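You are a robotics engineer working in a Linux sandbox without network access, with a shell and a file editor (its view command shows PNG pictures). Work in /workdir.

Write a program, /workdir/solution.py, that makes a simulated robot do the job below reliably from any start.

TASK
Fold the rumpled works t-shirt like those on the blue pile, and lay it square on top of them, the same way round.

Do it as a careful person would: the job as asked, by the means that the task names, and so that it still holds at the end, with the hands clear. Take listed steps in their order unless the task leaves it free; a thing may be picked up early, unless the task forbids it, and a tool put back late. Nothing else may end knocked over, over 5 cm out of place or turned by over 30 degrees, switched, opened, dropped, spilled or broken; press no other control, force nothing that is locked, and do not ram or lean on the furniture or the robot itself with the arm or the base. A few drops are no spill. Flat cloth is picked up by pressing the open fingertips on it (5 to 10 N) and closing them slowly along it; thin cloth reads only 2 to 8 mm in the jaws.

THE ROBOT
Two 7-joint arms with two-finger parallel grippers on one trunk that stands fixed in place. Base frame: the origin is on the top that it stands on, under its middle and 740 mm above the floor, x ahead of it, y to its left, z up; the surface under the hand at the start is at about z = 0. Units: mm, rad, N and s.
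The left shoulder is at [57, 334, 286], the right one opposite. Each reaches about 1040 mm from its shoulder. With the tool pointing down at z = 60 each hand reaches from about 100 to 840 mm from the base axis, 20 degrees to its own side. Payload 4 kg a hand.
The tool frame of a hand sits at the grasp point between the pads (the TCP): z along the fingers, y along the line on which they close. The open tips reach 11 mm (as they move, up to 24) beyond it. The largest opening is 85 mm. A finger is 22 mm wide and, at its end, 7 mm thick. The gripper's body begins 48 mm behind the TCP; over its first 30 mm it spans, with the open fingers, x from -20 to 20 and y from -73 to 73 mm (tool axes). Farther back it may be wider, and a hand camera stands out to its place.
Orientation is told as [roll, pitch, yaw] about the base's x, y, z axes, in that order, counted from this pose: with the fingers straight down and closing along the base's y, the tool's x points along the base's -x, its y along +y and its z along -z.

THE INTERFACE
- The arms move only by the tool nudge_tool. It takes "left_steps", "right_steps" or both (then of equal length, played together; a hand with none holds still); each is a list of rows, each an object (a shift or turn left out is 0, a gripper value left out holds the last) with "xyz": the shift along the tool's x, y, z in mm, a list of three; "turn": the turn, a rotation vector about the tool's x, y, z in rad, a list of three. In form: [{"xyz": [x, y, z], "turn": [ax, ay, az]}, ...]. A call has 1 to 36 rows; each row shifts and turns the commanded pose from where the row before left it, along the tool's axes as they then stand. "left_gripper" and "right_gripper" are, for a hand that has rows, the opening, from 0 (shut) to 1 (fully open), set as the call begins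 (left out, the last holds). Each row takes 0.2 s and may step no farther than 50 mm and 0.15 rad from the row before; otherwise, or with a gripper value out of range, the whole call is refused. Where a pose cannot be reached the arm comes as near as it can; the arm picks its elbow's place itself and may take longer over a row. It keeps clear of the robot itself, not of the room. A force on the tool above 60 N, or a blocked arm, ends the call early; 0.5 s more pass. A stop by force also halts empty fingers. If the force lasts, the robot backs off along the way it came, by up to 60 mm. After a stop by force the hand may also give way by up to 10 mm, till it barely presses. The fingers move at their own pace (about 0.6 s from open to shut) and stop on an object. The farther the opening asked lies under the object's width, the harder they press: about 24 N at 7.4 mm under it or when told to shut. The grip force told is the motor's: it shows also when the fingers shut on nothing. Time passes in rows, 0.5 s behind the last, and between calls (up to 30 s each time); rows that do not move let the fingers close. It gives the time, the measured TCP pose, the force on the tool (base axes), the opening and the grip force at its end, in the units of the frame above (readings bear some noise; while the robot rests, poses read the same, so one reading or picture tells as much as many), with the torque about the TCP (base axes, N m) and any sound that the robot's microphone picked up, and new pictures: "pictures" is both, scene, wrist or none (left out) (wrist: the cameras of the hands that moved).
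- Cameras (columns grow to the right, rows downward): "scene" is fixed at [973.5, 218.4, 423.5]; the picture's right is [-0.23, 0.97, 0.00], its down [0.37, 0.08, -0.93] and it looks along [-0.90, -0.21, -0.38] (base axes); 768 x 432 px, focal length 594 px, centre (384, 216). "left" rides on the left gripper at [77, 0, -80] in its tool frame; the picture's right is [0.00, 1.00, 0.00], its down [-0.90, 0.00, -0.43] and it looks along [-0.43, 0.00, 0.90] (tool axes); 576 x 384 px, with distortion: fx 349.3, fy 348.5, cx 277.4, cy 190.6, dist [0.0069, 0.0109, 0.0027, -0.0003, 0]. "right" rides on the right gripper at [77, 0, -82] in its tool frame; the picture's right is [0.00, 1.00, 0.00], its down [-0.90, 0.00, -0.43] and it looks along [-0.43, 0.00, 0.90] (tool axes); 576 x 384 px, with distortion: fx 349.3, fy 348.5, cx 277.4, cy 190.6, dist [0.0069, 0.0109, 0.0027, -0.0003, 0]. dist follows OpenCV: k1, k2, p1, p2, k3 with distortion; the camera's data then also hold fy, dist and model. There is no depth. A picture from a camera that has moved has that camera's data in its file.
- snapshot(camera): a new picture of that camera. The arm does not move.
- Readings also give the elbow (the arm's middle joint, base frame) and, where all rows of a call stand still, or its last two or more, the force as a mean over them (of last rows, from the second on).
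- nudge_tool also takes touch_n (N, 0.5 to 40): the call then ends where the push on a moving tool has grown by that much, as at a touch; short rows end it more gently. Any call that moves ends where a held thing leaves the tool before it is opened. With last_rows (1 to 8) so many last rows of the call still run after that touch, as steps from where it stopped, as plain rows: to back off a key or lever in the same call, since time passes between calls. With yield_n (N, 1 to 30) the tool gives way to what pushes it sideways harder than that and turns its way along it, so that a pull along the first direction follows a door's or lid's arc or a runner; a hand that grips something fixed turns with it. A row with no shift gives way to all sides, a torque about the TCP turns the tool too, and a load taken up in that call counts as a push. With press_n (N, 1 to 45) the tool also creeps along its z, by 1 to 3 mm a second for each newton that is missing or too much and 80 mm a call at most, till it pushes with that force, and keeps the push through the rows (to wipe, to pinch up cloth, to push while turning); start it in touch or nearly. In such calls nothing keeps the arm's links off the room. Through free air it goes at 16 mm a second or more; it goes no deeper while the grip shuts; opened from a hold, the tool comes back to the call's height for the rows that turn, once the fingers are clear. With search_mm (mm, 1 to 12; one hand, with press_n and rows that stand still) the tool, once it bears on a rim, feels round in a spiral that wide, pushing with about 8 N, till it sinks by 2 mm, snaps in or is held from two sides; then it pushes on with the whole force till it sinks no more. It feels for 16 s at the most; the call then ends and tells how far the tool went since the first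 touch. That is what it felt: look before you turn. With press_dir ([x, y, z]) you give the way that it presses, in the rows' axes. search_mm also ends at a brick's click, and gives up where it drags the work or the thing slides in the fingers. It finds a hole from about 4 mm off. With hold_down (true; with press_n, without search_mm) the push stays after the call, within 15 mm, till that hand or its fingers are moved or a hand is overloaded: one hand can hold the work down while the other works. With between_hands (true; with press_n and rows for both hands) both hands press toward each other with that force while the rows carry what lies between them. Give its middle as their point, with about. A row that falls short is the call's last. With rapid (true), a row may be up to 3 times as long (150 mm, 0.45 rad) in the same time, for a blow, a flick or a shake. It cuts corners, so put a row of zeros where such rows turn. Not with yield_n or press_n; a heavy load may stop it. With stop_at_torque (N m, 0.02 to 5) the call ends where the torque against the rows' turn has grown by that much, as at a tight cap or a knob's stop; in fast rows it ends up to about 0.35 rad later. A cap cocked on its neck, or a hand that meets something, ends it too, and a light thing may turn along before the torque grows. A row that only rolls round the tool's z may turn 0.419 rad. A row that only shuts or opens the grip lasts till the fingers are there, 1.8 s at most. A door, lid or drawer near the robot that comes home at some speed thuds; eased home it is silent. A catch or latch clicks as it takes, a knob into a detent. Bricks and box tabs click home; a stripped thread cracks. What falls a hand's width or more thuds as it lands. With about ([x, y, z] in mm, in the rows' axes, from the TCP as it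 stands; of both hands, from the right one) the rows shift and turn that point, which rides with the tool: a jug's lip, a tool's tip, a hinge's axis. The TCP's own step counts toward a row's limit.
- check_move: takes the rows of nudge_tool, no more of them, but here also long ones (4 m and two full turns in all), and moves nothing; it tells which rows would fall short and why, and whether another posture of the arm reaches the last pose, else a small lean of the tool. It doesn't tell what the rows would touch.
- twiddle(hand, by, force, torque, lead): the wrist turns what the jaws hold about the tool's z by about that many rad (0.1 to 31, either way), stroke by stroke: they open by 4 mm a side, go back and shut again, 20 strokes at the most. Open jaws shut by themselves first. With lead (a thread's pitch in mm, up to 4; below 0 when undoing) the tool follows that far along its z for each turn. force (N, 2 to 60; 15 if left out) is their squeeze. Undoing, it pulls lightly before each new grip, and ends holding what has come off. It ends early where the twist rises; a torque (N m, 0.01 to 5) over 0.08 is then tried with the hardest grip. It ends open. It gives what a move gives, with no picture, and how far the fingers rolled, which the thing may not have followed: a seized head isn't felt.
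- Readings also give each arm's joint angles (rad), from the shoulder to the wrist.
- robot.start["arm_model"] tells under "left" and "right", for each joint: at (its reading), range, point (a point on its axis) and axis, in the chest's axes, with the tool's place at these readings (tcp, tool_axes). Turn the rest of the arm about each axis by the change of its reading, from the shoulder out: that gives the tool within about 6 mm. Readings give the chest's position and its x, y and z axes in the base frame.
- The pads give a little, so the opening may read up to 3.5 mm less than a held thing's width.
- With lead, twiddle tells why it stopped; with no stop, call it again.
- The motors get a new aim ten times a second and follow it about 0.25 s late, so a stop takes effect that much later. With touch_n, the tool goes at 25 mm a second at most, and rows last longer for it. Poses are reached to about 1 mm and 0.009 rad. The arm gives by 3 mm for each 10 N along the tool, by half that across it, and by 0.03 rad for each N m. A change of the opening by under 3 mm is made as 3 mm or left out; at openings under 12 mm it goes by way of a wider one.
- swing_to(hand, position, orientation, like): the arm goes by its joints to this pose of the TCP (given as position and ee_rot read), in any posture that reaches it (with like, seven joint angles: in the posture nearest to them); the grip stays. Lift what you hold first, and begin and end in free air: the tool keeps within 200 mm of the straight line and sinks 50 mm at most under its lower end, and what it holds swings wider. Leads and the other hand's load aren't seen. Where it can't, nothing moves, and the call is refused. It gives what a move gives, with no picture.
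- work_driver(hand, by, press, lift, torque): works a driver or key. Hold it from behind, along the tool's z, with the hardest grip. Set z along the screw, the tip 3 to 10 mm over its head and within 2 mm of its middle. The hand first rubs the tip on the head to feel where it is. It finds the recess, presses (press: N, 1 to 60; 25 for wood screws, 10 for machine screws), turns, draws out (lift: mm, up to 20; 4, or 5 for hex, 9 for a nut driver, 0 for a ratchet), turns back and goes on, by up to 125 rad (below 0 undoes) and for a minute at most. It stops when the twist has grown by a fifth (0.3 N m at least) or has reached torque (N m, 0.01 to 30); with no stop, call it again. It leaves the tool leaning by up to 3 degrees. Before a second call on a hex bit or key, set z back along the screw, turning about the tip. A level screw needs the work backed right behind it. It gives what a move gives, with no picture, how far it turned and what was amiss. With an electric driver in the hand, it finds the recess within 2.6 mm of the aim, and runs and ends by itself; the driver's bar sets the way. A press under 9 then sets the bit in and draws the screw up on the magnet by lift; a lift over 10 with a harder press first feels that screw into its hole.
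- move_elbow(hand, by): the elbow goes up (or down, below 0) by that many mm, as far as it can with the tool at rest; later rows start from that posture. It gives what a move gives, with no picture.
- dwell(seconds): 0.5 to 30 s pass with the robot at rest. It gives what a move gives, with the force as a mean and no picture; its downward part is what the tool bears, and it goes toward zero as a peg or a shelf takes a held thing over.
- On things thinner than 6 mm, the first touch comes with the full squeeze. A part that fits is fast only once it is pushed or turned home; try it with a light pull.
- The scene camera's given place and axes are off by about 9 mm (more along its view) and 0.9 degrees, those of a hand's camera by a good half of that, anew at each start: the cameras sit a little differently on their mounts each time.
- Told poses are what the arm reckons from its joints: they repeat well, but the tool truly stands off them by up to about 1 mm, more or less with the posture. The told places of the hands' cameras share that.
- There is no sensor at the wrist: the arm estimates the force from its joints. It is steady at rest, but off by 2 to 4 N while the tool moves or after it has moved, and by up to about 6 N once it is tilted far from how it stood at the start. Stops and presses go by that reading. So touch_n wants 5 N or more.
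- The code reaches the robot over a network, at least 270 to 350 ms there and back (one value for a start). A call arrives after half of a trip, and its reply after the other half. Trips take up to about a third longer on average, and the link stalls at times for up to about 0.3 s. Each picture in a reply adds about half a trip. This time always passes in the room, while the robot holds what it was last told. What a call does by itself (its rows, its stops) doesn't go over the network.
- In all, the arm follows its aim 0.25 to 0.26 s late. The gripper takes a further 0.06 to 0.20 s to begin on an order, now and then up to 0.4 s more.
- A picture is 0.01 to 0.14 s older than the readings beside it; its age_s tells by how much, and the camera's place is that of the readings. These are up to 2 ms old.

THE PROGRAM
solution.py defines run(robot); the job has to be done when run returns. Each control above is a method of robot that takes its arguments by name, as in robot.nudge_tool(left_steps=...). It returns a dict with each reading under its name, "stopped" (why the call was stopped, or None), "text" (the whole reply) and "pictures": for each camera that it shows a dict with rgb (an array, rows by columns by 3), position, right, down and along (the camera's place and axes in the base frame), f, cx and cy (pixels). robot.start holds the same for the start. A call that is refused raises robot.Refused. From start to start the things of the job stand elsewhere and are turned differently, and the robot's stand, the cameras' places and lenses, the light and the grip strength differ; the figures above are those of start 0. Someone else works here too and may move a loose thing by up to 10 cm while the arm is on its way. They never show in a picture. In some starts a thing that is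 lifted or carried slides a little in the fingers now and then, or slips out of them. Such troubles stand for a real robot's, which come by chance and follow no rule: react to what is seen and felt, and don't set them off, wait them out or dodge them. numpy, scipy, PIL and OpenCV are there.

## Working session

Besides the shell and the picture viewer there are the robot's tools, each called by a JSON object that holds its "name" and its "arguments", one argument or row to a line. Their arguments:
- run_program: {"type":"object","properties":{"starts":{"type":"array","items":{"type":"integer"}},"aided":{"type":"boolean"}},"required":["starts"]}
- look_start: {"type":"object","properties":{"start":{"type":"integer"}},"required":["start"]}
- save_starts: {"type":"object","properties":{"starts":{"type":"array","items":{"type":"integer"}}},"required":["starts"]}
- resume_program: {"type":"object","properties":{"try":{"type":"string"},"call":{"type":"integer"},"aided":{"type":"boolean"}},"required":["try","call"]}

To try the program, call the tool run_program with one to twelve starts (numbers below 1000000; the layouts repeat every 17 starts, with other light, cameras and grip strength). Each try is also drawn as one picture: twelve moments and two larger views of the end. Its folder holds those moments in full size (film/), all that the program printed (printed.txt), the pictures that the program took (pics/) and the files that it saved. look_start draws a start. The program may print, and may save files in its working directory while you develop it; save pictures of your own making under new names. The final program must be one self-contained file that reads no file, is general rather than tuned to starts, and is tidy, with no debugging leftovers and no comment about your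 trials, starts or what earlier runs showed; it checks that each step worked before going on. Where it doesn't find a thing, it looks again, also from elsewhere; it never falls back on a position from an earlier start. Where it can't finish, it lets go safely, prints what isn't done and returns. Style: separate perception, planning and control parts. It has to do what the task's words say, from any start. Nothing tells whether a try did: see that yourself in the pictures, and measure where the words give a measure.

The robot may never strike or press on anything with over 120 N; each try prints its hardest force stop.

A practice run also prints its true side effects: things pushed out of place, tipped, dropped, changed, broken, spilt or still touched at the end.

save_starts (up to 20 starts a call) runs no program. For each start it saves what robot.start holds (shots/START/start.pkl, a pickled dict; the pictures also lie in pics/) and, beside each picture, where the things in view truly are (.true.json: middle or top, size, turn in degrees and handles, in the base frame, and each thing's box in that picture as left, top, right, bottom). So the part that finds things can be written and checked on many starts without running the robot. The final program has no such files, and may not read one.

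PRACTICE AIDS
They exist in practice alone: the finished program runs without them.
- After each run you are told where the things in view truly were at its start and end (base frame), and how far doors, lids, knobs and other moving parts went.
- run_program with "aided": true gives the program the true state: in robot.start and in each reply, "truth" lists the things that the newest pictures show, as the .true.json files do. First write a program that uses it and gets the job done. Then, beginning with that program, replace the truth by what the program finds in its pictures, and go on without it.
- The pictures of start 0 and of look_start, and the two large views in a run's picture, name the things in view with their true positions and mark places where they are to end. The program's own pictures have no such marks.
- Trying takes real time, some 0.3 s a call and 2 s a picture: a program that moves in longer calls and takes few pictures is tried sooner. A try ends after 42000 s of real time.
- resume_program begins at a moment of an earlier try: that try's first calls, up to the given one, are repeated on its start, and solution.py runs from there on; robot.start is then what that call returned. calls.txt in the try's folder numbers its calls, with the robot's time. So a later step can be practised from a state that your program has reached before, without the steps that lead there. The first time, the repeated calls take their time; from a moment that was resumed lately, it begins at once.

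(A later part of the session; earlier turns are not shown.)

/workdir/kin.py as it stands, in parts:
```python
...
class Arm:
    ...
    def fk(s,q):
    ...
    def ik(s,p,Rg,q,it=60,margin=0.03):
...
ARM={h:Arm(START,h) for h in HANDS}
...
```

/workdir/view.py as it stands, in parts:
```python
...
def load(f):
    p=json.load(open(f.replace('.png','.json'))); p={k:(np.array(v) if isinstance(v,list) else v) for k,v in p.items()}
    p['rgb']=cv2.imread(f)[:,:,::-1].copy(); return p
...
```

View /workdir/tmp/m.png

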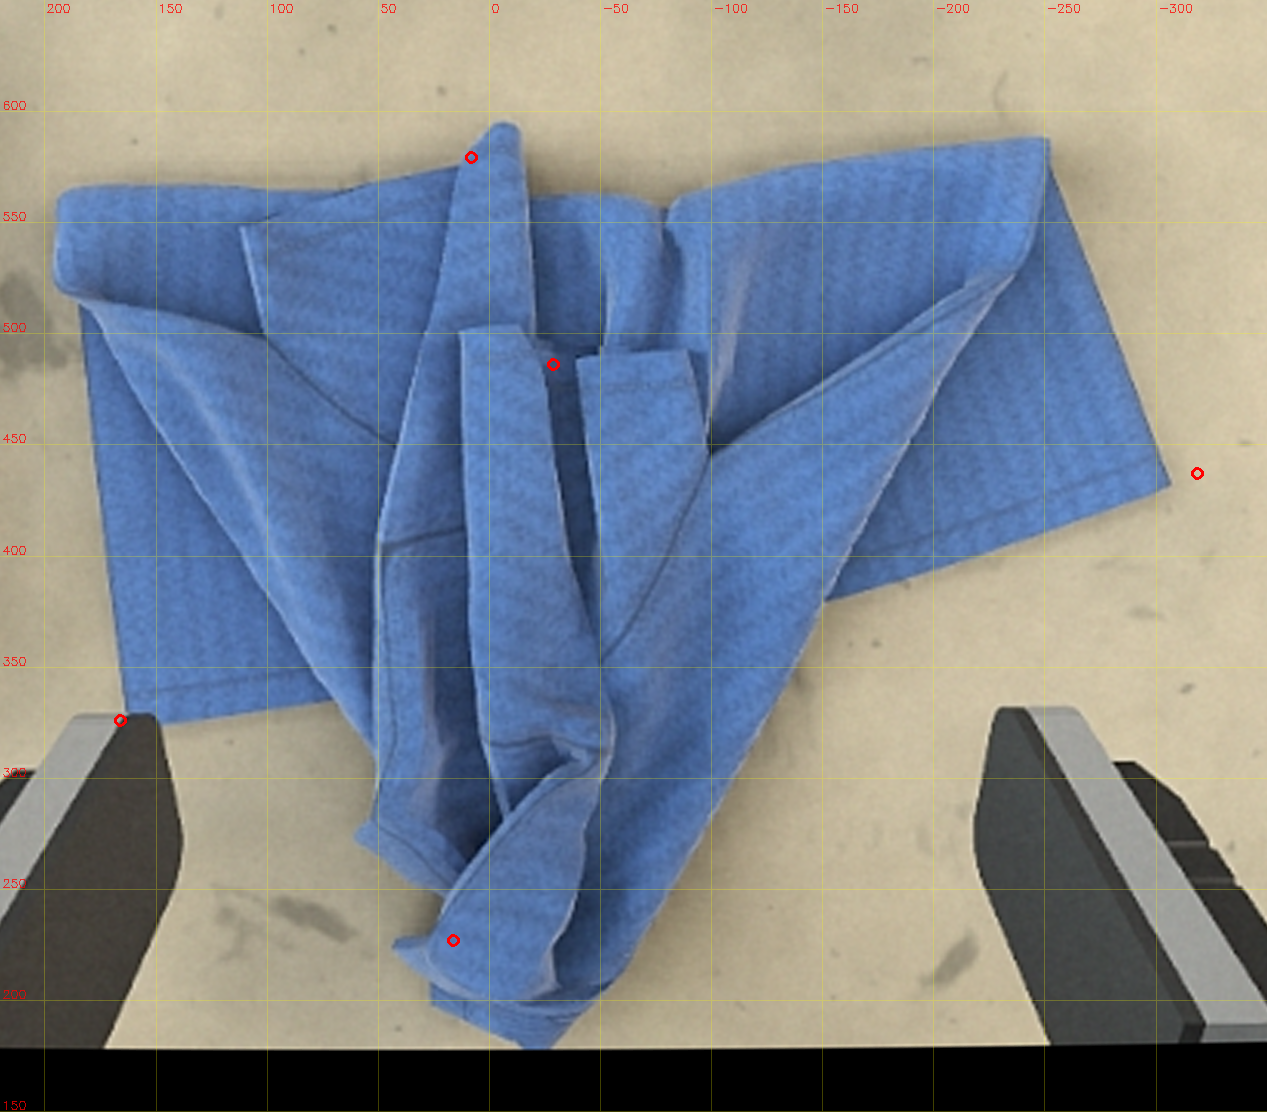

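```bash
cd /workdir; cat > lib.py <<'EOF'
import numpy as np, cv2, pickle, time
from scipy.spatial.transform import Rotation as Rot, Slerp
np.set_printoptions(suppress=True,linewidth=200)
R0=np.diag([-1.,1,-1])
HANDS=('left','right')
Z=np.array([0,0,1.]); X=np.array([1.,0,0]); Y=np.array([0,1.,0])
def ori(roll=0,pitch=0,yaw=0):
    return Rot.from_euler('xyz',[roll,pitch,yaw]).as_matrix()@R0
def O(roll=0,pitch=0,yaw=0): return ori(*np.radians([roll,pitch,yaw]))
def L(lean,yaw,heading=0):
    ax=np.array([np.sin(np.radians(heading)),-np.cos(np.radians(heading)),0])
    return Rot.from_rotvec(ax*np.radians(lean)).as_matrix()@O(0,0,yaw)
def truth(b):
    t=b.last.get('truth')
    if isinstance(t,dict): t=t.get('things',t)
    return t
def tshirt(b):
    for u in truth(b) or []:
        if u['name']=='works t-shirt': return u
CENTRES={0:(460,43),1:(313,13),2:(434,-26),3:(476,-84),4:(325,-102),5:(457,116),6:(427,-88),7:(316,-66),8:(492,-51),9:(366,43),10:(426,56),11:(353,-70),12:(347,38),13:(370,29),14:(399,-7),15:(359,-67),16:(415,-66)}
EDGE={k:685 for k in (0,2,3,5,6,8,10)}; EDGE.update({k:585 for k in (1,4,7,9,11,15)}); EDGE.update({k:635 for k in (12,13,14,16)})
PILEY={0:524,1:474,2:424,3:374,4:374,5:524,6:374,7:374,8:424,9:524,10:524,11:374,12:474,13:474,14:474,15:374,16:424}
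def which(b):
    c=tshirt(b)['centre']
    return min(CENTRES,key=lambda k:np.hypot(CENTRES[k][0]-c[0],CENTRES[k][1]-c[1]))
def brief(b,tag=''):
    l=b.last
    print('%d %s t=%.1f %s'%(b.n,tag,l['t'],time.strftime('%H:%M:%S')),l['stopped'] or '',*['| %s %s F%d w%.1f g%.0f'%(h[0],np.round(l[h+'_position']).astype(int).tolist(),l[h+'_wrist_force'][2],l[h+'_grip_width'],l[h+'_finger_force']) for h in HANDS])
    for k in l:
        if not (k.startswith('left_') or k.startswith('right_') or 'joints allow' in k or k in ('t','text','stopped','truth','pictures','chest position','chest axes','arm_model')): print('    !!',k,l[k])
def cloth(b):
    s=tshirt(b)
    if s: print('      cloth',np.array(s['own_corners']).astype(int).tolist(),'neck',s['neck'],'open',s['lies_open'],'top',s['top_z'])
    return s
def timed(cur,ways,step=45,turn=0.14,acc=15):
    """ways: hand -> list of (p,R). Returns hand -> rows of poses, easing in and out"""
    hands=list(ways); K=len(ways[hands[0]]); nodes={h:[cur[h]] for h in hands}; T=[0]
    for i in range(K):
        d=1e-6
        for h in hands:
            p,R=nodes[h][-1]; q,Q=ways[h][i]
            q=p if q is None else np.array(q,float); Q=R if Q is None else Q
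            nodes[h].append((q,Q))
            d=max(d,np.linalg.norm(q-p)/step,Rot.from_matrix(R.T@Q).magnitude()/turn)
        T.append(T[-1]+d)
    a=acc/step; n=1
    while True:
        k=np.arange(1,n+1); v=np.minimum(1,np.minimum(k*a,(n+1-k)*a))
        if v.sum()>=T[-1]-1e-9: break
        n+=1
    s=np.minimum(np.cumsum(v)/v.sum()*T[-1],T[-1]); out={}
    for h in hands:
        P=np.array([p for p,R in nodes[h]]); Rs=Slerp(T,Rot.from_matrix([R for p,R in nodes[h]]))(s).as_matrix()
        out[h]=[(np.array([np.interp(t,T,P[:,j]) for j in range(3)]),R) for t,R in zip(s,Rs)]
    return out
class Bot:
    def __init__(s,robot):
        s.r=robot; s.last=robot.start; s.n=0; s.cmd={h:s.pose(h) for h in HANDS}
    def pose(s,h):
        return np.array(s.last[h+'_position'],float), ori(*s.last[h+'_ee_rot'])
    def rows(s,h,poses):
        p,R=s.cmd[h]; out=[]
        for q,Q in poses:
            out.append({'xyz':[float(v) for v in R.T@(q-p)],'turn':[float(v) for v in Rot.from_matrix(R.T@Q).as_rotvec()]})
            p,R=q,Q
        return out
    def play(s,paths,tag='',**kw):
        n=len(next(iter(paths.values())))
        pics=kw.pop('pictures',None)
        for a in range(0,n,36):
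            args={h+'_steps':s.rows(h,paths[h][a:a+36]) for h in paths}
            if pics and a+36>=n: args['pictures']=pics
            s.last=s.r.nudge_tool(**args,**kw); s.n+=1
            bad=s.last['stopped'] or any('out of reach' in k for k in s.last)
            for h in paths:
                s.cmd[h]=s.pose(h) if bad or 'press_n' in kw else paths[h][a:a+36][-1]
            if bad: break
        brief(s,tag)
        return s.last
    def go(s,left=None,right=None,step=45,turn=0.14,acc=15,tag='',hold=0,**kw):
        ways={h:(w if isinstance(w,list) else [w]) for h,w in (('left',left),('right',right)) if w is not None}
        paths=timed(s.cmd,ways,step,turn,acc)
        for h in paths: paths[h]+=[paths[h][-1]]*hold
        return s.play(paths,tag=tag,**kw)
    def still(s,hands,n=2,tag='',**kw):
        return s.play({h:[s.cmd[h]]*n for h in hands},tag=tag,**kw)
    def snap(s,cam):
        r=s.r.snapshot(camera=cam); s.n+=1
        return r['pictures'][cam]
EOF
cat > dry.py <<'EOF'
"""kinematics-only stand-in for the robot, to check reach before a real try"""
import sys,json,pickle,importlib
from kin import *
class Fake:
    class Refused(Exception): pass
    def __init__(s,k):
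        s.start=pickle.load(open(f'/workdir/shots/{k}/start.pkl','rb'))
        s.truth=json.load(open(f'/workdir/shots/{k}/pics/000_scene.true.json'))['things']
        s.start['truth']=s.truth; s.q={h:np.array(s.start[h+'_joint angles']) for h in HANDS}
        s.cmd={h:(np.array(s.start[h+'_position']),ori(*s.start[h+'_ee_rot'])) for h in HANDS}; s.t=0; s.w={h:85 for h in HANDS}
    def nudge_tool(s,rapid=False,**kw):
        r=dict(s.start); n=0; links={}
        for h in HANDS:
            rows=kw.get(h+'_steps'); links[h]=[]
            if h+'_gripper' in kw: s.w[h]=max(3,85*kw[h+'_gripper'])
            worst=(0,0,0); dq=0
            for i,row in enumerate(rows or []):
                n=len(rows); assert n<=36
                m=3 if rapid else 1
                assert np.linalg.norm(row['xyz'])<=50*m and np.linalg.norm(row.get('turn',[0]))<=0.15*m,row
                p,R=s.cmd[h]; p=p+R@np.array(row['xyz']); R=R@Rot.from_rotvec(row.get('turn',[0,0,0])).as_matrix(); s.cmd[h]=(p,R)
                q,e,a=ARM[h].ik(p,R,s.q[h],margin=0.01); dq=max(dq,np.abs(q-s.q[h]).max()); s.q[h]=q
                if e+100*a>worst[0]: worst=(e+100*a,i,p.round())
                x,_,P,_=ARM[h].fk(q); links[h].append(np.vstack([P[[1,3,5]],x]))
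            if not rows:
                x,_,P,_=ARM[h].fk(s.q[h]); links[h]=[np.vstack([P[[1,3,5]],x])]*36
            if worst[0]>2: print('   **** %s short'%h,worst,s.q[h].round(2))
            if dq>0.35: print('   ** %s fast joint %.2f'%(h,dq))
            p,R=s.cmd[h]; r[h+'_position']=p.tolist(); r[h+'_ee_rot']=Rot.from_matrix(R@R0).as_euler('xyz').tolist(); r[h+'_grip_width']=s.w[h]; r[h+'_joint angles']=s.q[h].tolist()
        def pts(a): return np.vstack([np.linspace(a[i],a[i+1],12) for i in range(3)])
        d=min(np.linalg.norm(pts(a)[:,None]-pts(b)[None],axis=2).min() for a,b in zip(links['left'],links['right']))
        if d<170: print('   ** arms near %.0f'%d)
        s.t+=n*0.2+0.85; r['t']=s.t; r['truth']=s.truth; return r
    def snapshot(s,camera): return s.start
if __name__=='__main__':
    m=importlib.import_module(sys.argv[1])
    for k in sys.argv[2:]: print('=====',k); m.run(Fake(int(k)))
EOF
cat > solution.py <<'EOF'
import sys; sys.path.insert(0,'/workdir')
from lib import *
def frame(b):
    c=np.array(tshirt(b)['own_corners'],float); c0=c.copy(); c[:,2]=0
    u=c[0]-c[1]; u/=np.linalg.norm(u); v=np.array([u[1],-u[0],0]); a=np.degrees(np.arctan2(v[1],v[0]))
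    return c,u,v,a
def lean_at(z): return float(np.interp(z,[0,200,450,800],[0,10,30,68]))
def both(pts,yc,half,lean=None):
    f=lambda sg:[(np.array([p[0],yc+sg*half,p[1]]),L(p[2] if len(p)>2 else lean_at(p[1]),90*sg)) for p in pts]
    return dict(left=f(1),right=f(-1))
def look(b,yc,x=420):
    pl,pr=b.cmd['left'][0],b.cmd['right'][0]
    b.go(left=[(pl+Z*100,None),([x,yc+330,560],L(25,180))],right=[(pr+Z*100,None),([x,yc-50,560],L(25,-180))],step=49,turn=0.149,acc=49,pictures='both',tag='look'); cloth(b)
def run(robot):
    b=Bot(robot); k=which(b); E=EDGE[k]; brief(b,'start %d'%k)
    var={0:('near',0,42,5),1:('near',1,50,12),2:('away',0,50,12),3:('away',1,60,18),8:('nearhalf',0,42,8),10:('awayhalf',0,50,16),5:('sleeve',0,0,0),6:('sleeve',1,0,0)}[k]
    mode,shake,op,ins=var; print(var)
    c,u,v,a=frame(b); yc=min(PILEY[k]-143-400,-30); mid=(c[0]+c[1])/2
    if mode!='sleeve':
        nk=np.array(tshirt(b)['neck']); nk[2]=0; g=nk+v*12-u*18
        b.go(right=[(g+Z*130,O(0,0,a-90)),(g+Z*110,O(0,0,a-180))],left=[(c[0]+Z*300+u*80,O(0,0,90+a))]*2,step=49,turn=0.149,acc=49,right_gripper=1,left_gripper=op/85,tag='over neck')
        b.go(right=(g+Z*28,None),acc=30,tag='down')
        b.still(['right'],2,right_gripper=0,tag='grip')
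        b.go(right=[(g+Z*130+v*60,None),(g+Z*170+v*200,None),(g+Z*120+v*340,None)],acc=25,tag='carry',pictures='scene'); cloth(b)
        p=b.cmd['right'][0]
        b.go(right=[(p+Z*10,None),(p+Z*130-u*80,O(0,0,a-150)),(c[1]+Z*200,O(0,0,a-90))],left=[(None,None),(None,None),(c[0]+Z*200,None)],right_gripper=op/85,acc=12,pictures='both',tag='drop'); cloth(b)
        c,u,v,a=frame(b)
        pl=c[0]-u*20+v*ins; pr=c[1]+u*20+v*ins; z={42:22.5,50:21,60:19}[op]
        b.go(left=[(pl+Z*60,O(0,0,90+a)),(pl+Z*z,None)],right=[(pr+Z*60,O(0,0,a-90)),(pr+Z*z,None)],acc=20,tag='down')
        b.play({'left':[(pl+Z*(z+(23-z)*i/3),b.cmd['left'][1]) for i in range(4)],'right':[(pr+Z*(z+(23-z)*i/3),b.cmd['right'][1]) for i in range(4)]},left_gripper=0,right_gripper=0,tag='grip')
        half=227
        w=both([(430,400),(430,810)],yc,half)
        w['left'].insert(0,(pl+Z*120,None)); w['right'].insert(0,(pr+Z*120,None))
        b.go(**w,tag='lift',hold=3,pictures='both'); s=cloth(b)
        if shake:
            seq=[(0,-70),(0,-70),(0,70),(0,70),(70,0),(-70,0),(-70,0),(70,0),(0,0),(0,0),(0,0),(0,0)]
            off=np.cumsum([[dx,0,dz] for dx,dz in seq],axis=0)
            b.play({h:[(b.cmd[h][0]+o,b.cmd[h][1]) for o in off] for h in HANDS},rapid=True,tag='shake',pictures='scene'); cloth(b)
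        if mode=='near':
            b.go(**both([(E+60,800,75),(E+60,520,45)],yc,half),tag='out',pictures='scene'); cloth(b)
            b.go(**both([(E-120,330,25),(330,200,5),(250,200,0)],yc,half),tag='lay',pictures='both'); cloth(b)
        elif mode=='nearhalf':
            b.go(**both([(E-60,790,72),(E-430,400,20),(E-410,330,15),(E-250,200,5),(E-70,50,0)],yc,half),tag='lay',pictures='both'); cloth(b)
        elif mode=='away':
            b.go(**both([(220,790,68),(600,380,30),(800,120,25)],yc,half),tag='lay',pictures='both'); cloth(b)
        elif mode=='awayhalf':
            b.go(**both([(270,790,68),(650,400,30),(630,330,20),(470,200,5),(300,50,0)],yc,half),tag='lay',pictures='both'); cloth(b)
    else:
        s=np.array(tshirt(b)['own_corners'],float)
        g=s[3]*[1,1,0]-v*15-u*8
        b.go(left=(g+Z*120,O(0,0,a+180)) if 0 else [(g+Z*200,O(0,0,a+90)),(g+Z*120,O(0,0,a+180))],right=[(c[1]+Z*300,O(0,0,a-90)),(c[1]+Z*300,O(0,0,a-180))],step=49,turn=0.149,acc=49,left_gripper=0.6,right_gripper=0.7,tag='over',pictures='wrist')
        b.go(left=(g+Z*(32 if shake else 38),None),acc=30,tag='down')
        b.still(['left'],2,left_gripper=0,tag='grip')
        g2=s[2]*[1,1,0]-v*18+u*8
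        b.go(left=[(g+Z*110,None),(g+Z*130+u*230-v*100,None)],right=[(None,None),(g2+Z*150,None)],acc=25,tag='aside',pictures='both'); cloth(b)
        s=np.array(tshirt(b)['own_corners'],float); g2=s[2]*[1,1,0]-v*18+u*8
        b.go(right=[(g2+Z*110,None),(g2+Z*(s[2][2]+8),None)],acc=30,tag='down')
        b.still(['right'],2,right_gripper=0,tag='grip')
        b.go(left=[(b.cmd['left'][0]+Z*80,None),([430,yc+300,400],L(25,180)),([450,yc+350,780],L(68,180))],right=[(g2+Z*160,None),([430,yc-300,400],L(25,180)),([450,yc-350,780],L(68,180))],tag='lift',hold=3,pictures='both'); cloth(b)
        w={h:[([x,yc+sg*350,z],L(l,180)) for x,z,l in [(E+50,720,65),(E+50,400,35),(E-100,150,10),(380,50,0)]] for h,sg in (('left',1),('right',-1))}
        b.go(**w,tag='lay',pictures='both'); cloth(b)
    b.still(HANDS,2,left_gripper=0.6,right_gripper=0.6,tag='release')
    look(b,yc)
EOF
python3 dry.py solution 0 1 2 3 8 10 5 6 | grep -v cloth | cut -c1-150
```

```text
===== 0
0 start 0 t=0.0 05:47:06  | l [467, 278, 294] F0 w85.1 g0 | r [445, -117, 288] F0 w85.1 g0
('near', 0, 42, 5)
1 over neck t=5.2 05:47:06  | l [436, 340, 300] F0 w42.0 g0 | r [291, 136, 110] F0 w85.0 g0
2 down t=6.7 05:47:06  | l [436, 340, 300] F0 w42.0 g0 | r [291, 136, 28] F0 w85.0 g0
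3 grip t=8.0 05:47:06  | l [436, 340, 300] F0 w42.0 g0 | r [291, 136, 28] F0 w3.0 g0
4 carry t=11.0 05:47:06  | l [436, 340, 300] F0 w42.0 g0 | r [628, 92, 120] F0 w3.0 g0
5 drop t=14.8 05:47:06  | l [426, 261, 200] F0 w42.0 g0 | r [362, -232, 200] F0 w42.0 g0
6 down t=16.9 05:47:06  | l [428, 241, 23] F0 w42.0 g0 | r [370, -213, 23] F0 w42.0 g0
7 grip t=18.5 05:47:06  | l [428, 241, 23] F0 w3.0 g0 | r [370, -213, 23] F0 w3.0 g0
8 lift t=24.0 05:47:06  | l [430, 197, 810] F0 w3.0 g0 | r [430, -257, 810] F0 w3.0 g0
   ** left fast joint 0.60
9 out t=28.0 05:47:06  | l [745, 197, 520] F0 w3.0 g0 | r [745, -257, 520] F0 w3.0 g0
10 lay t=32.1 05:47:06  | l [250, 197, 200] F0 w3.0 g0 | r [250, -257, 200] F0 w3.0 g0
11 release t=33.3 05:47:06  | l [250, 197, 200] F0 w51.0 g0 | r [250, -257, 200] F0 w51.0 g0
12 look t=36.8 05:47:06  | l [420, 300, 560] F0 w51.0 g0 | r [420, -80, 560] F0 w51.0 g0
===== 1
0 start 1 t=0.0 05:47:06  | l [416, 194, 292] F0 w85.0 g0 | r [452, -87, 259] F0 w85.0 g0
('near', 1, 50, 12)
1 over neck t=5.5 05:47:06  | l [204, 290, 300] F0 w50.0 g0 | r [124, 52, 110] F0 w85.0 g0
2 down t=6.9 05:47:06  | l [204, 290, 300] F0 w50.0 g0 | r [124, 52, 28] F0 w85.0 g0
3 grip t=8.2 05:47:06  | l [204, 290, 300] F0 w50.0 g0 | r [124, 52, 28] F0 w3.0 g0
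4 carry t=11.2 05:47:06  | l [204, 290, 300] F0 w50.0 g0 | r [459, 108, 120] F0 w3.0 g0
5 drop t=15.1 05:47:06  | l [217, 211, 200] F0 w50.0 g0 | r [298, -279, 200] F0 w50.0 g0
   **** left short (np.float64(8.9709030049741), 5, array([232., 193.,  21.])) [-0.15  1.3  -1.51  2.52  1.43  1.31 -0.93]
   ** left fast joint 0.77
6 down t=17.1 05:47:06  | l [232, 193, 21] F0 w50.0 g0 | r [307, -257, 21] F0 w50.0 g0
   **** left short (np.float64(8.970902948110808), 0, array([232., 193.,  21.])) [-0.15  1.28 -1.51  2.52  1.43  1.3  -0.93]
7 grip t=18.8 05:47:06  | l [232, 193, 23] F0 w3.0 g0 | r [307, -257, 23] F0 w3.0 g0
   **** left short (np.float64(6.41724211434303), 0, array([232., 193.,  38.])) [-0.35  0.22 -2.07  0.85  1.55  1.81  0.78]
8 lift t=24.4 05:47:06  | l [430, 158, 810] F0 w3.0 g0 | r [430, -296, 810] F0 w3.0 g0
   ** left fast joint 0.44
9 shake t=27.6 05:47:06  | l [430, 158, 810] F0 w3.0 g0 | r [430, -296, 810] F0 w3.0 g0
10 out t=31.3 05:47:06  | l [645, 158, 520] F0 w3.0 g0 | r [645, -296, 520] F0 w3.0 g0
11 lay t=34.9 05:47:06  | l [250, 158, 200] F0 w3.0 g0 | r [250, -296, 200] F0 w3.0 g0
12 release t=36.2 05:47:06  | l [250, 158, 200] F0 w51.0 g0 | r [250, -296, 200] F0 w51.0 g0
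13 look t=39.6 05:47:06  | l [420, 261, 560] F0 w51.0 g0 | r [420, -119, 560] F0 w51.0 g0
===== 2
0 start 2 t=0.0 05:47:06  | l [419, 189, 304] F0 w85.2 g0 | r [515, -281, 300] F0 w85.2 g0
('away', 0, 50, 12)
1 over neck t=5.5 05:47:06  | l [308, 244, 300] F0 w50.0 g0 | r [243, 1, 110] F0 w85.0 g0
2 down t=6.9 05:47:06  | l [308, 244, 300] F0 w50.0 g0 | r [243, 1, 28] F0 w85.0 g0
3 grip t=8.2 05:47:06  | l [308, 244, 300] F0 w50.0 g0 | r [243, 1, 28] F0 w3.0 g0
4 carry t=11.2 05:47:06  | l [308, 244, 300] F0 w50.0 g0 | r [574, 77, 120] F0 w3.0 g0
5 drop t=15.1 05:47:06  | l [326, 166, 200] F0 w50.0 g0 | r [437, -319, 200] F0 w50.0 g0
6 down t=17.1 05:47:06  | l [342, 149, 21] F0 w50.0 g0 | r [444, -297, 21] F0 w50.0 g0
7 grip t=18.8 05:47:06  | l [342, 149, 23] F0 w3.0 g0 | r [444, -297, 23] F0 w3.0 g0
8 lift t=24.2 05:47:07  | l [430, 108, 810] F0 w3.0 g0 | r [430, -346, 810] F0 w3.0 g0
   ** left fast joint 0.58
9 lay t=30.4 05:47:07  | l [800, 108, 120] F0 w3.0 g0 | r [800, -346, 120] F0 w3.0 g0
10 release t=31.7 05:47:07  | l [800, 108, 120] F0 w51.0 g0 | r [800, -346, 120] F0 w51.0 g0
11 look t=35.4 05:47:07  | l [420, 211, 560] F0 w51.0 g0 | r [420, -169, 560] F0 w51.0 g0
===== 3
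0 start 3 t=0.0 05:47:07  | l [442, 130, 333] F0 w85.3 g0 | r [455, -298, 250] F0 w85.3 g0
('away', 1, 60, 18)
1 over neck t=5.2 05:47:07  | l [438, 212, 300] F0 w60.0 g0 | r [302, 1, 110] F0 w85.0 g0
2 down t=6.7 05:47:07  | l [438, 212, 300] F0 w60.0 g0 | r [302, 1, 28] F0 w85.0 g0
3 grip t=8.0 05:47:07  | l [438, 212, 300] F0 w60.0 g0 | r [302, 1, 28] F0 w3.0 g0
4 carry t=11.0 05:47:07  | l [438, 212, 300] F0 w60.0 g0 | r [641, -27, 120] F0 w3.0 g0
5 drop t=14.8 05:47:07  | l [431, 132, 200] F0 w60.0 g0 | r [390, -364, 200] F0 w60.0 g0
6 down t=16.9 05:47:07  | l [447, 111, 19] F0 w60.0 g0 | r [410, -346, 19] F0 w60.0 g0
7 grip t=18.5 05:47:07  | l [447, 111, 23] F0 w3.0 g0 | r [410, -346, 23] F0 w3.0 g0
8 lift t=24.0 05:47:07  | l [430, 58, 810] F0 w3.0 g0 | r [430, -396, 810] F0 w3.0 g0
   ** left fast joint 0.43
   ** right fast joint 0.35
9 shake t=27.2 05:47:07  | l [430, 58, 810] F0 w3.0 g0 | r [430, -396, 810] F0 w3.0 g0
   ** left fast joint 0.95
   ** right fast joint 0.60
10 lay t=33.5 05:47:07  | l [800, 58, 120] F0 w3.0 g0 | r [800, -396, 120] F0 w3.0 g0
11 release t=34.8 05:47:07  | l [800, 58, 120] F0 w51.0 g0 | r [800, -396, 120] F0 w51.0 g0
12 look t=38.4 05:47:07  | l [420, 161, 560] F0 w51.0 g0 | r [420, -219, 560] F0 w51.0 g0
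===== 8
0 start 8 t=0.0 05:47:07  | l [425, 176, 302] F0 w85.1 g0 | r [436, -145, 312] F0 w85.1 g0
('nearhalf', 0, 42, 8)
1 over neck t=5.2 05:47:07  | l [400, 233, 300] F0 w42.0 g0 | r [306, 0, 110] F0 w85.0 g0
2 down t=6.7 05:47:07  | l [400, 233, 300] F0 w42.0 g0 | r [306, 0, 28] F0 w85.0 g0
3 grip t=8.0 05:47:07  | l [400, 233, 300] F0 w42.0 g0 | r [306, 0, 28] F0 w3.0 g0
4 carry t=11.0 05:47:07  | l [400, 233, 300] F0 w42.0 g0 | r [644, 35, 120] F0 w3.0 g0
5 drop t=14.8 05:47:07  | l [408, 153, 200] F0 w42.0 g0 | r [459, -342, 200] F0 w42.0 g0
6 down t=16.9 05:47:07  | l [418, 134, 22] F0 w42.0 g0 | r [465, -321, 22] F0 w42.0 g0
7 grip t=18.5 05:47:07  | l [418, 134, 23] F0 w3.0 g0 | r [465, -321, 23] F0 w3.0 g0
8 lift t=24.0 05:47:07  | l [430, 108, 810] F0 w3.0 g0 | r [430, -346, 810] F0 w3.0 g0
9 lay t=30.8 05:47:07  | l [615, 108, 50] F0 w3.0 g0 | r [615, -346, 50] F0 w3.0 g0
10 release t=32.1 05:47:07  | l [615, 108, 50] F0 w51.0 g0 | r [615, -346, 50] F0 w51.0 g0
11 look t=35.5 05:47:07  | l [420, 211, 560] F0 w51.0 g0 | r [420, -169, 560] F0 w51.0 g0
===== 10
0 start 10 t=0.0 05:47:07  | l [387, 249, 306] F0 w85.1 g0 | r [454, -78, 343] F0 w85.1 g0
('awayhalf', 0, 50, 16)
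1 over neck t=5.2 05:47:07  | l [382, 351, 300] F0 w50.0 g0 | r [251, 136, 110] F0 w85.0 g0
2 down t=6.7 05:47:07  | l [382, 351, 300] F0 w50.0 g0 | r [251, 136, 28] F0 w85.0 g0
3 grip t=8.0 05:47:07  | l [382, 351, 300] F0 w50.0 g0 | r [251, 136, 28] F0 w3.0 g0
4 carry t=11.0 05:47:07  | l [382, 351, 300] F0 w50.0 g0 | r [590, 115, 120] F0 w3.0 g0
5 drop t=14.8 05:47:07  | l [377, 271, 200] F0 w50.0 g0 | r [346, -226, 200] F0 w50.0 g0
6 down t=16.9 05:47:07  | l [392, 250, 21] F0 w50.0 g0 | r [363, -207, 21] F0 w50.0 g0
7 grip t=18.5 05:47:07  | l [392, 250, 23] F0 w3.0 g0 | r [363, -207, 23] F0 w3.0 g0
8 lift t=24.0 05:47:07  | l [430, 197, 810] F0 w3.0 g0 | r [430, -257, 810] F0 w3.0 g0
   ** left fast joint 0.61
9 lay t=30.6 05:47:07  | l [300, 197, 50] F0 w3.0 g0 | r [300, -257, 50] F0 w3.0 g0
10 release t=31.9 05:47:07  | l [300, 197, 50] F0 w51.0 g0 | r [300, -257, 50] F0 w51.0 g0
   ** left fast joint 0.42
11 look t=35.4 05:47:07  | l [420, 300, 560] F0 w51.0 g0 | r [420, -80, 560] F0 w51.0 g0
===== 5
0 start 5 t=0.0 05:47:07  | l [495, 330, 299] F0 w85.3 g0 | r [451, -89, 300] F0 w85.3 g0
('sleeve', 0, 0, 0)
1 over t=5.2 05:47:07  | l [591, 113, 120] F0 w51.0 g0 | r [401, -171, 300] F0 w59.5 g0
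2 down t=6.7 05:47:07  | l [591, 113, 38] F0 w51.0 g0 | r [401, -171, 300] F0 w59.5 g0
3 grip t=8.0 05:47:07  | l [591, 113, 38] F0 w3.0 g0 | r [401, -171, 300] F0 w59.5 g0
4 aside t=10.8 05:47:07  | l [486, 340, 130] F0 w3.0 g0 | r [489, 111, 150] F0 w59.5 g0
5 down t=12.5 05:47:07  | l [486, 340, 130] F0 w3.0 g0 | r [489, 111, 42] F0 w59.5 g0
6 grip t=13.7 05:47:07  | l [486, 340, 130] F0 w3.0 g0 | r [489, 111, 42] F0 w3.0 g0
7 lift t=20.2 05:47:07  | l [450, 320, 780] F0 w3.0 g0 | r [450, -380, 780] F0 w3.0 g0
8 lay t=26.6 05:47:07  | l [380, 320, 50] F0 w3.0 g0 | r [380, -380, 50] F0 w3.0 g0
9 release t=27.9 05:47:07  | l [380, 320, 50] F0 w51.0 g0 | r [380, -380, 50] F0 w51.0 g0
10 look t=31.3 05:47:07  | l [420, 300, 560] F0 w51.0 g0 | r [420, -80, 560] F0 w51.0 g0
===== 6
0 start 6 t=0.0 05:47:07  | l [444, 118, 337] F0 w85.2 g0 | r [450, -304, 336] F0 w85.2 g0
('sleeve', 1, 0, 0)
1 over t=5.2 05:47:08  | l [561, -97, 120] F0 w51.0 g0 | r [360, -373, 300] F0 w59.5 g0
2 down t=6.7 05:47:08  | l [561, -97, 32] F0 w51.0 g0 | r [360, -373, 300] F0 w59.5 g0
3 grip t=8.0 05:47:08  | l [561, -97, 32] F0 w3.0 g0 | r [360, -373, 300] F0 w59.5 g0
4 aside t=10.8 05:47:08  | l [465, 135, 130] F0 w3.0 g0 | r [459, -95, 150] F0 w59.5 g0
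5 down t=12.5 05:47:08  | l [465, 135, 130] F0 w3.0 g0 | r [459, -95, 42] F0 w59.5 g0
6 grip t=13.7 05:47:08  | l [465, 135, 130] F0 w3.0 g0 | r [459, -95, 42] F0 w3.0 g0
7 lift t=20.0 05:47:08  | l [450, 181, 780] F0 w3.0 g0 | r [450, -519, 780] F0 w3.0 g0
8 lay t=26.4 05:47:08  | l [380, 181, 50] F0 w3.0 g0 | r [380, -519, 50] F0 w3.0 g0
9 release t=27.7 05:47:08  | l [380, 181, 50] F0 w51.0 g0 | r [380, -519, 50] F0 w51.0 g0
10 look t=31.1 05:47:08  | l [420, 161, 560] F0 w51.0 g0 | r [420, -219, 560] F0 w51.0 g0
```

```bash
cd /workdir; sed -i "s/1:('near',1,50,12)/14:('near',1,50,12)/" solution.py; python3 dry.py solution 14 | grep '\*'
```

```text
   ** left fast joint 0.79
   ** left fast joint 0.54
```

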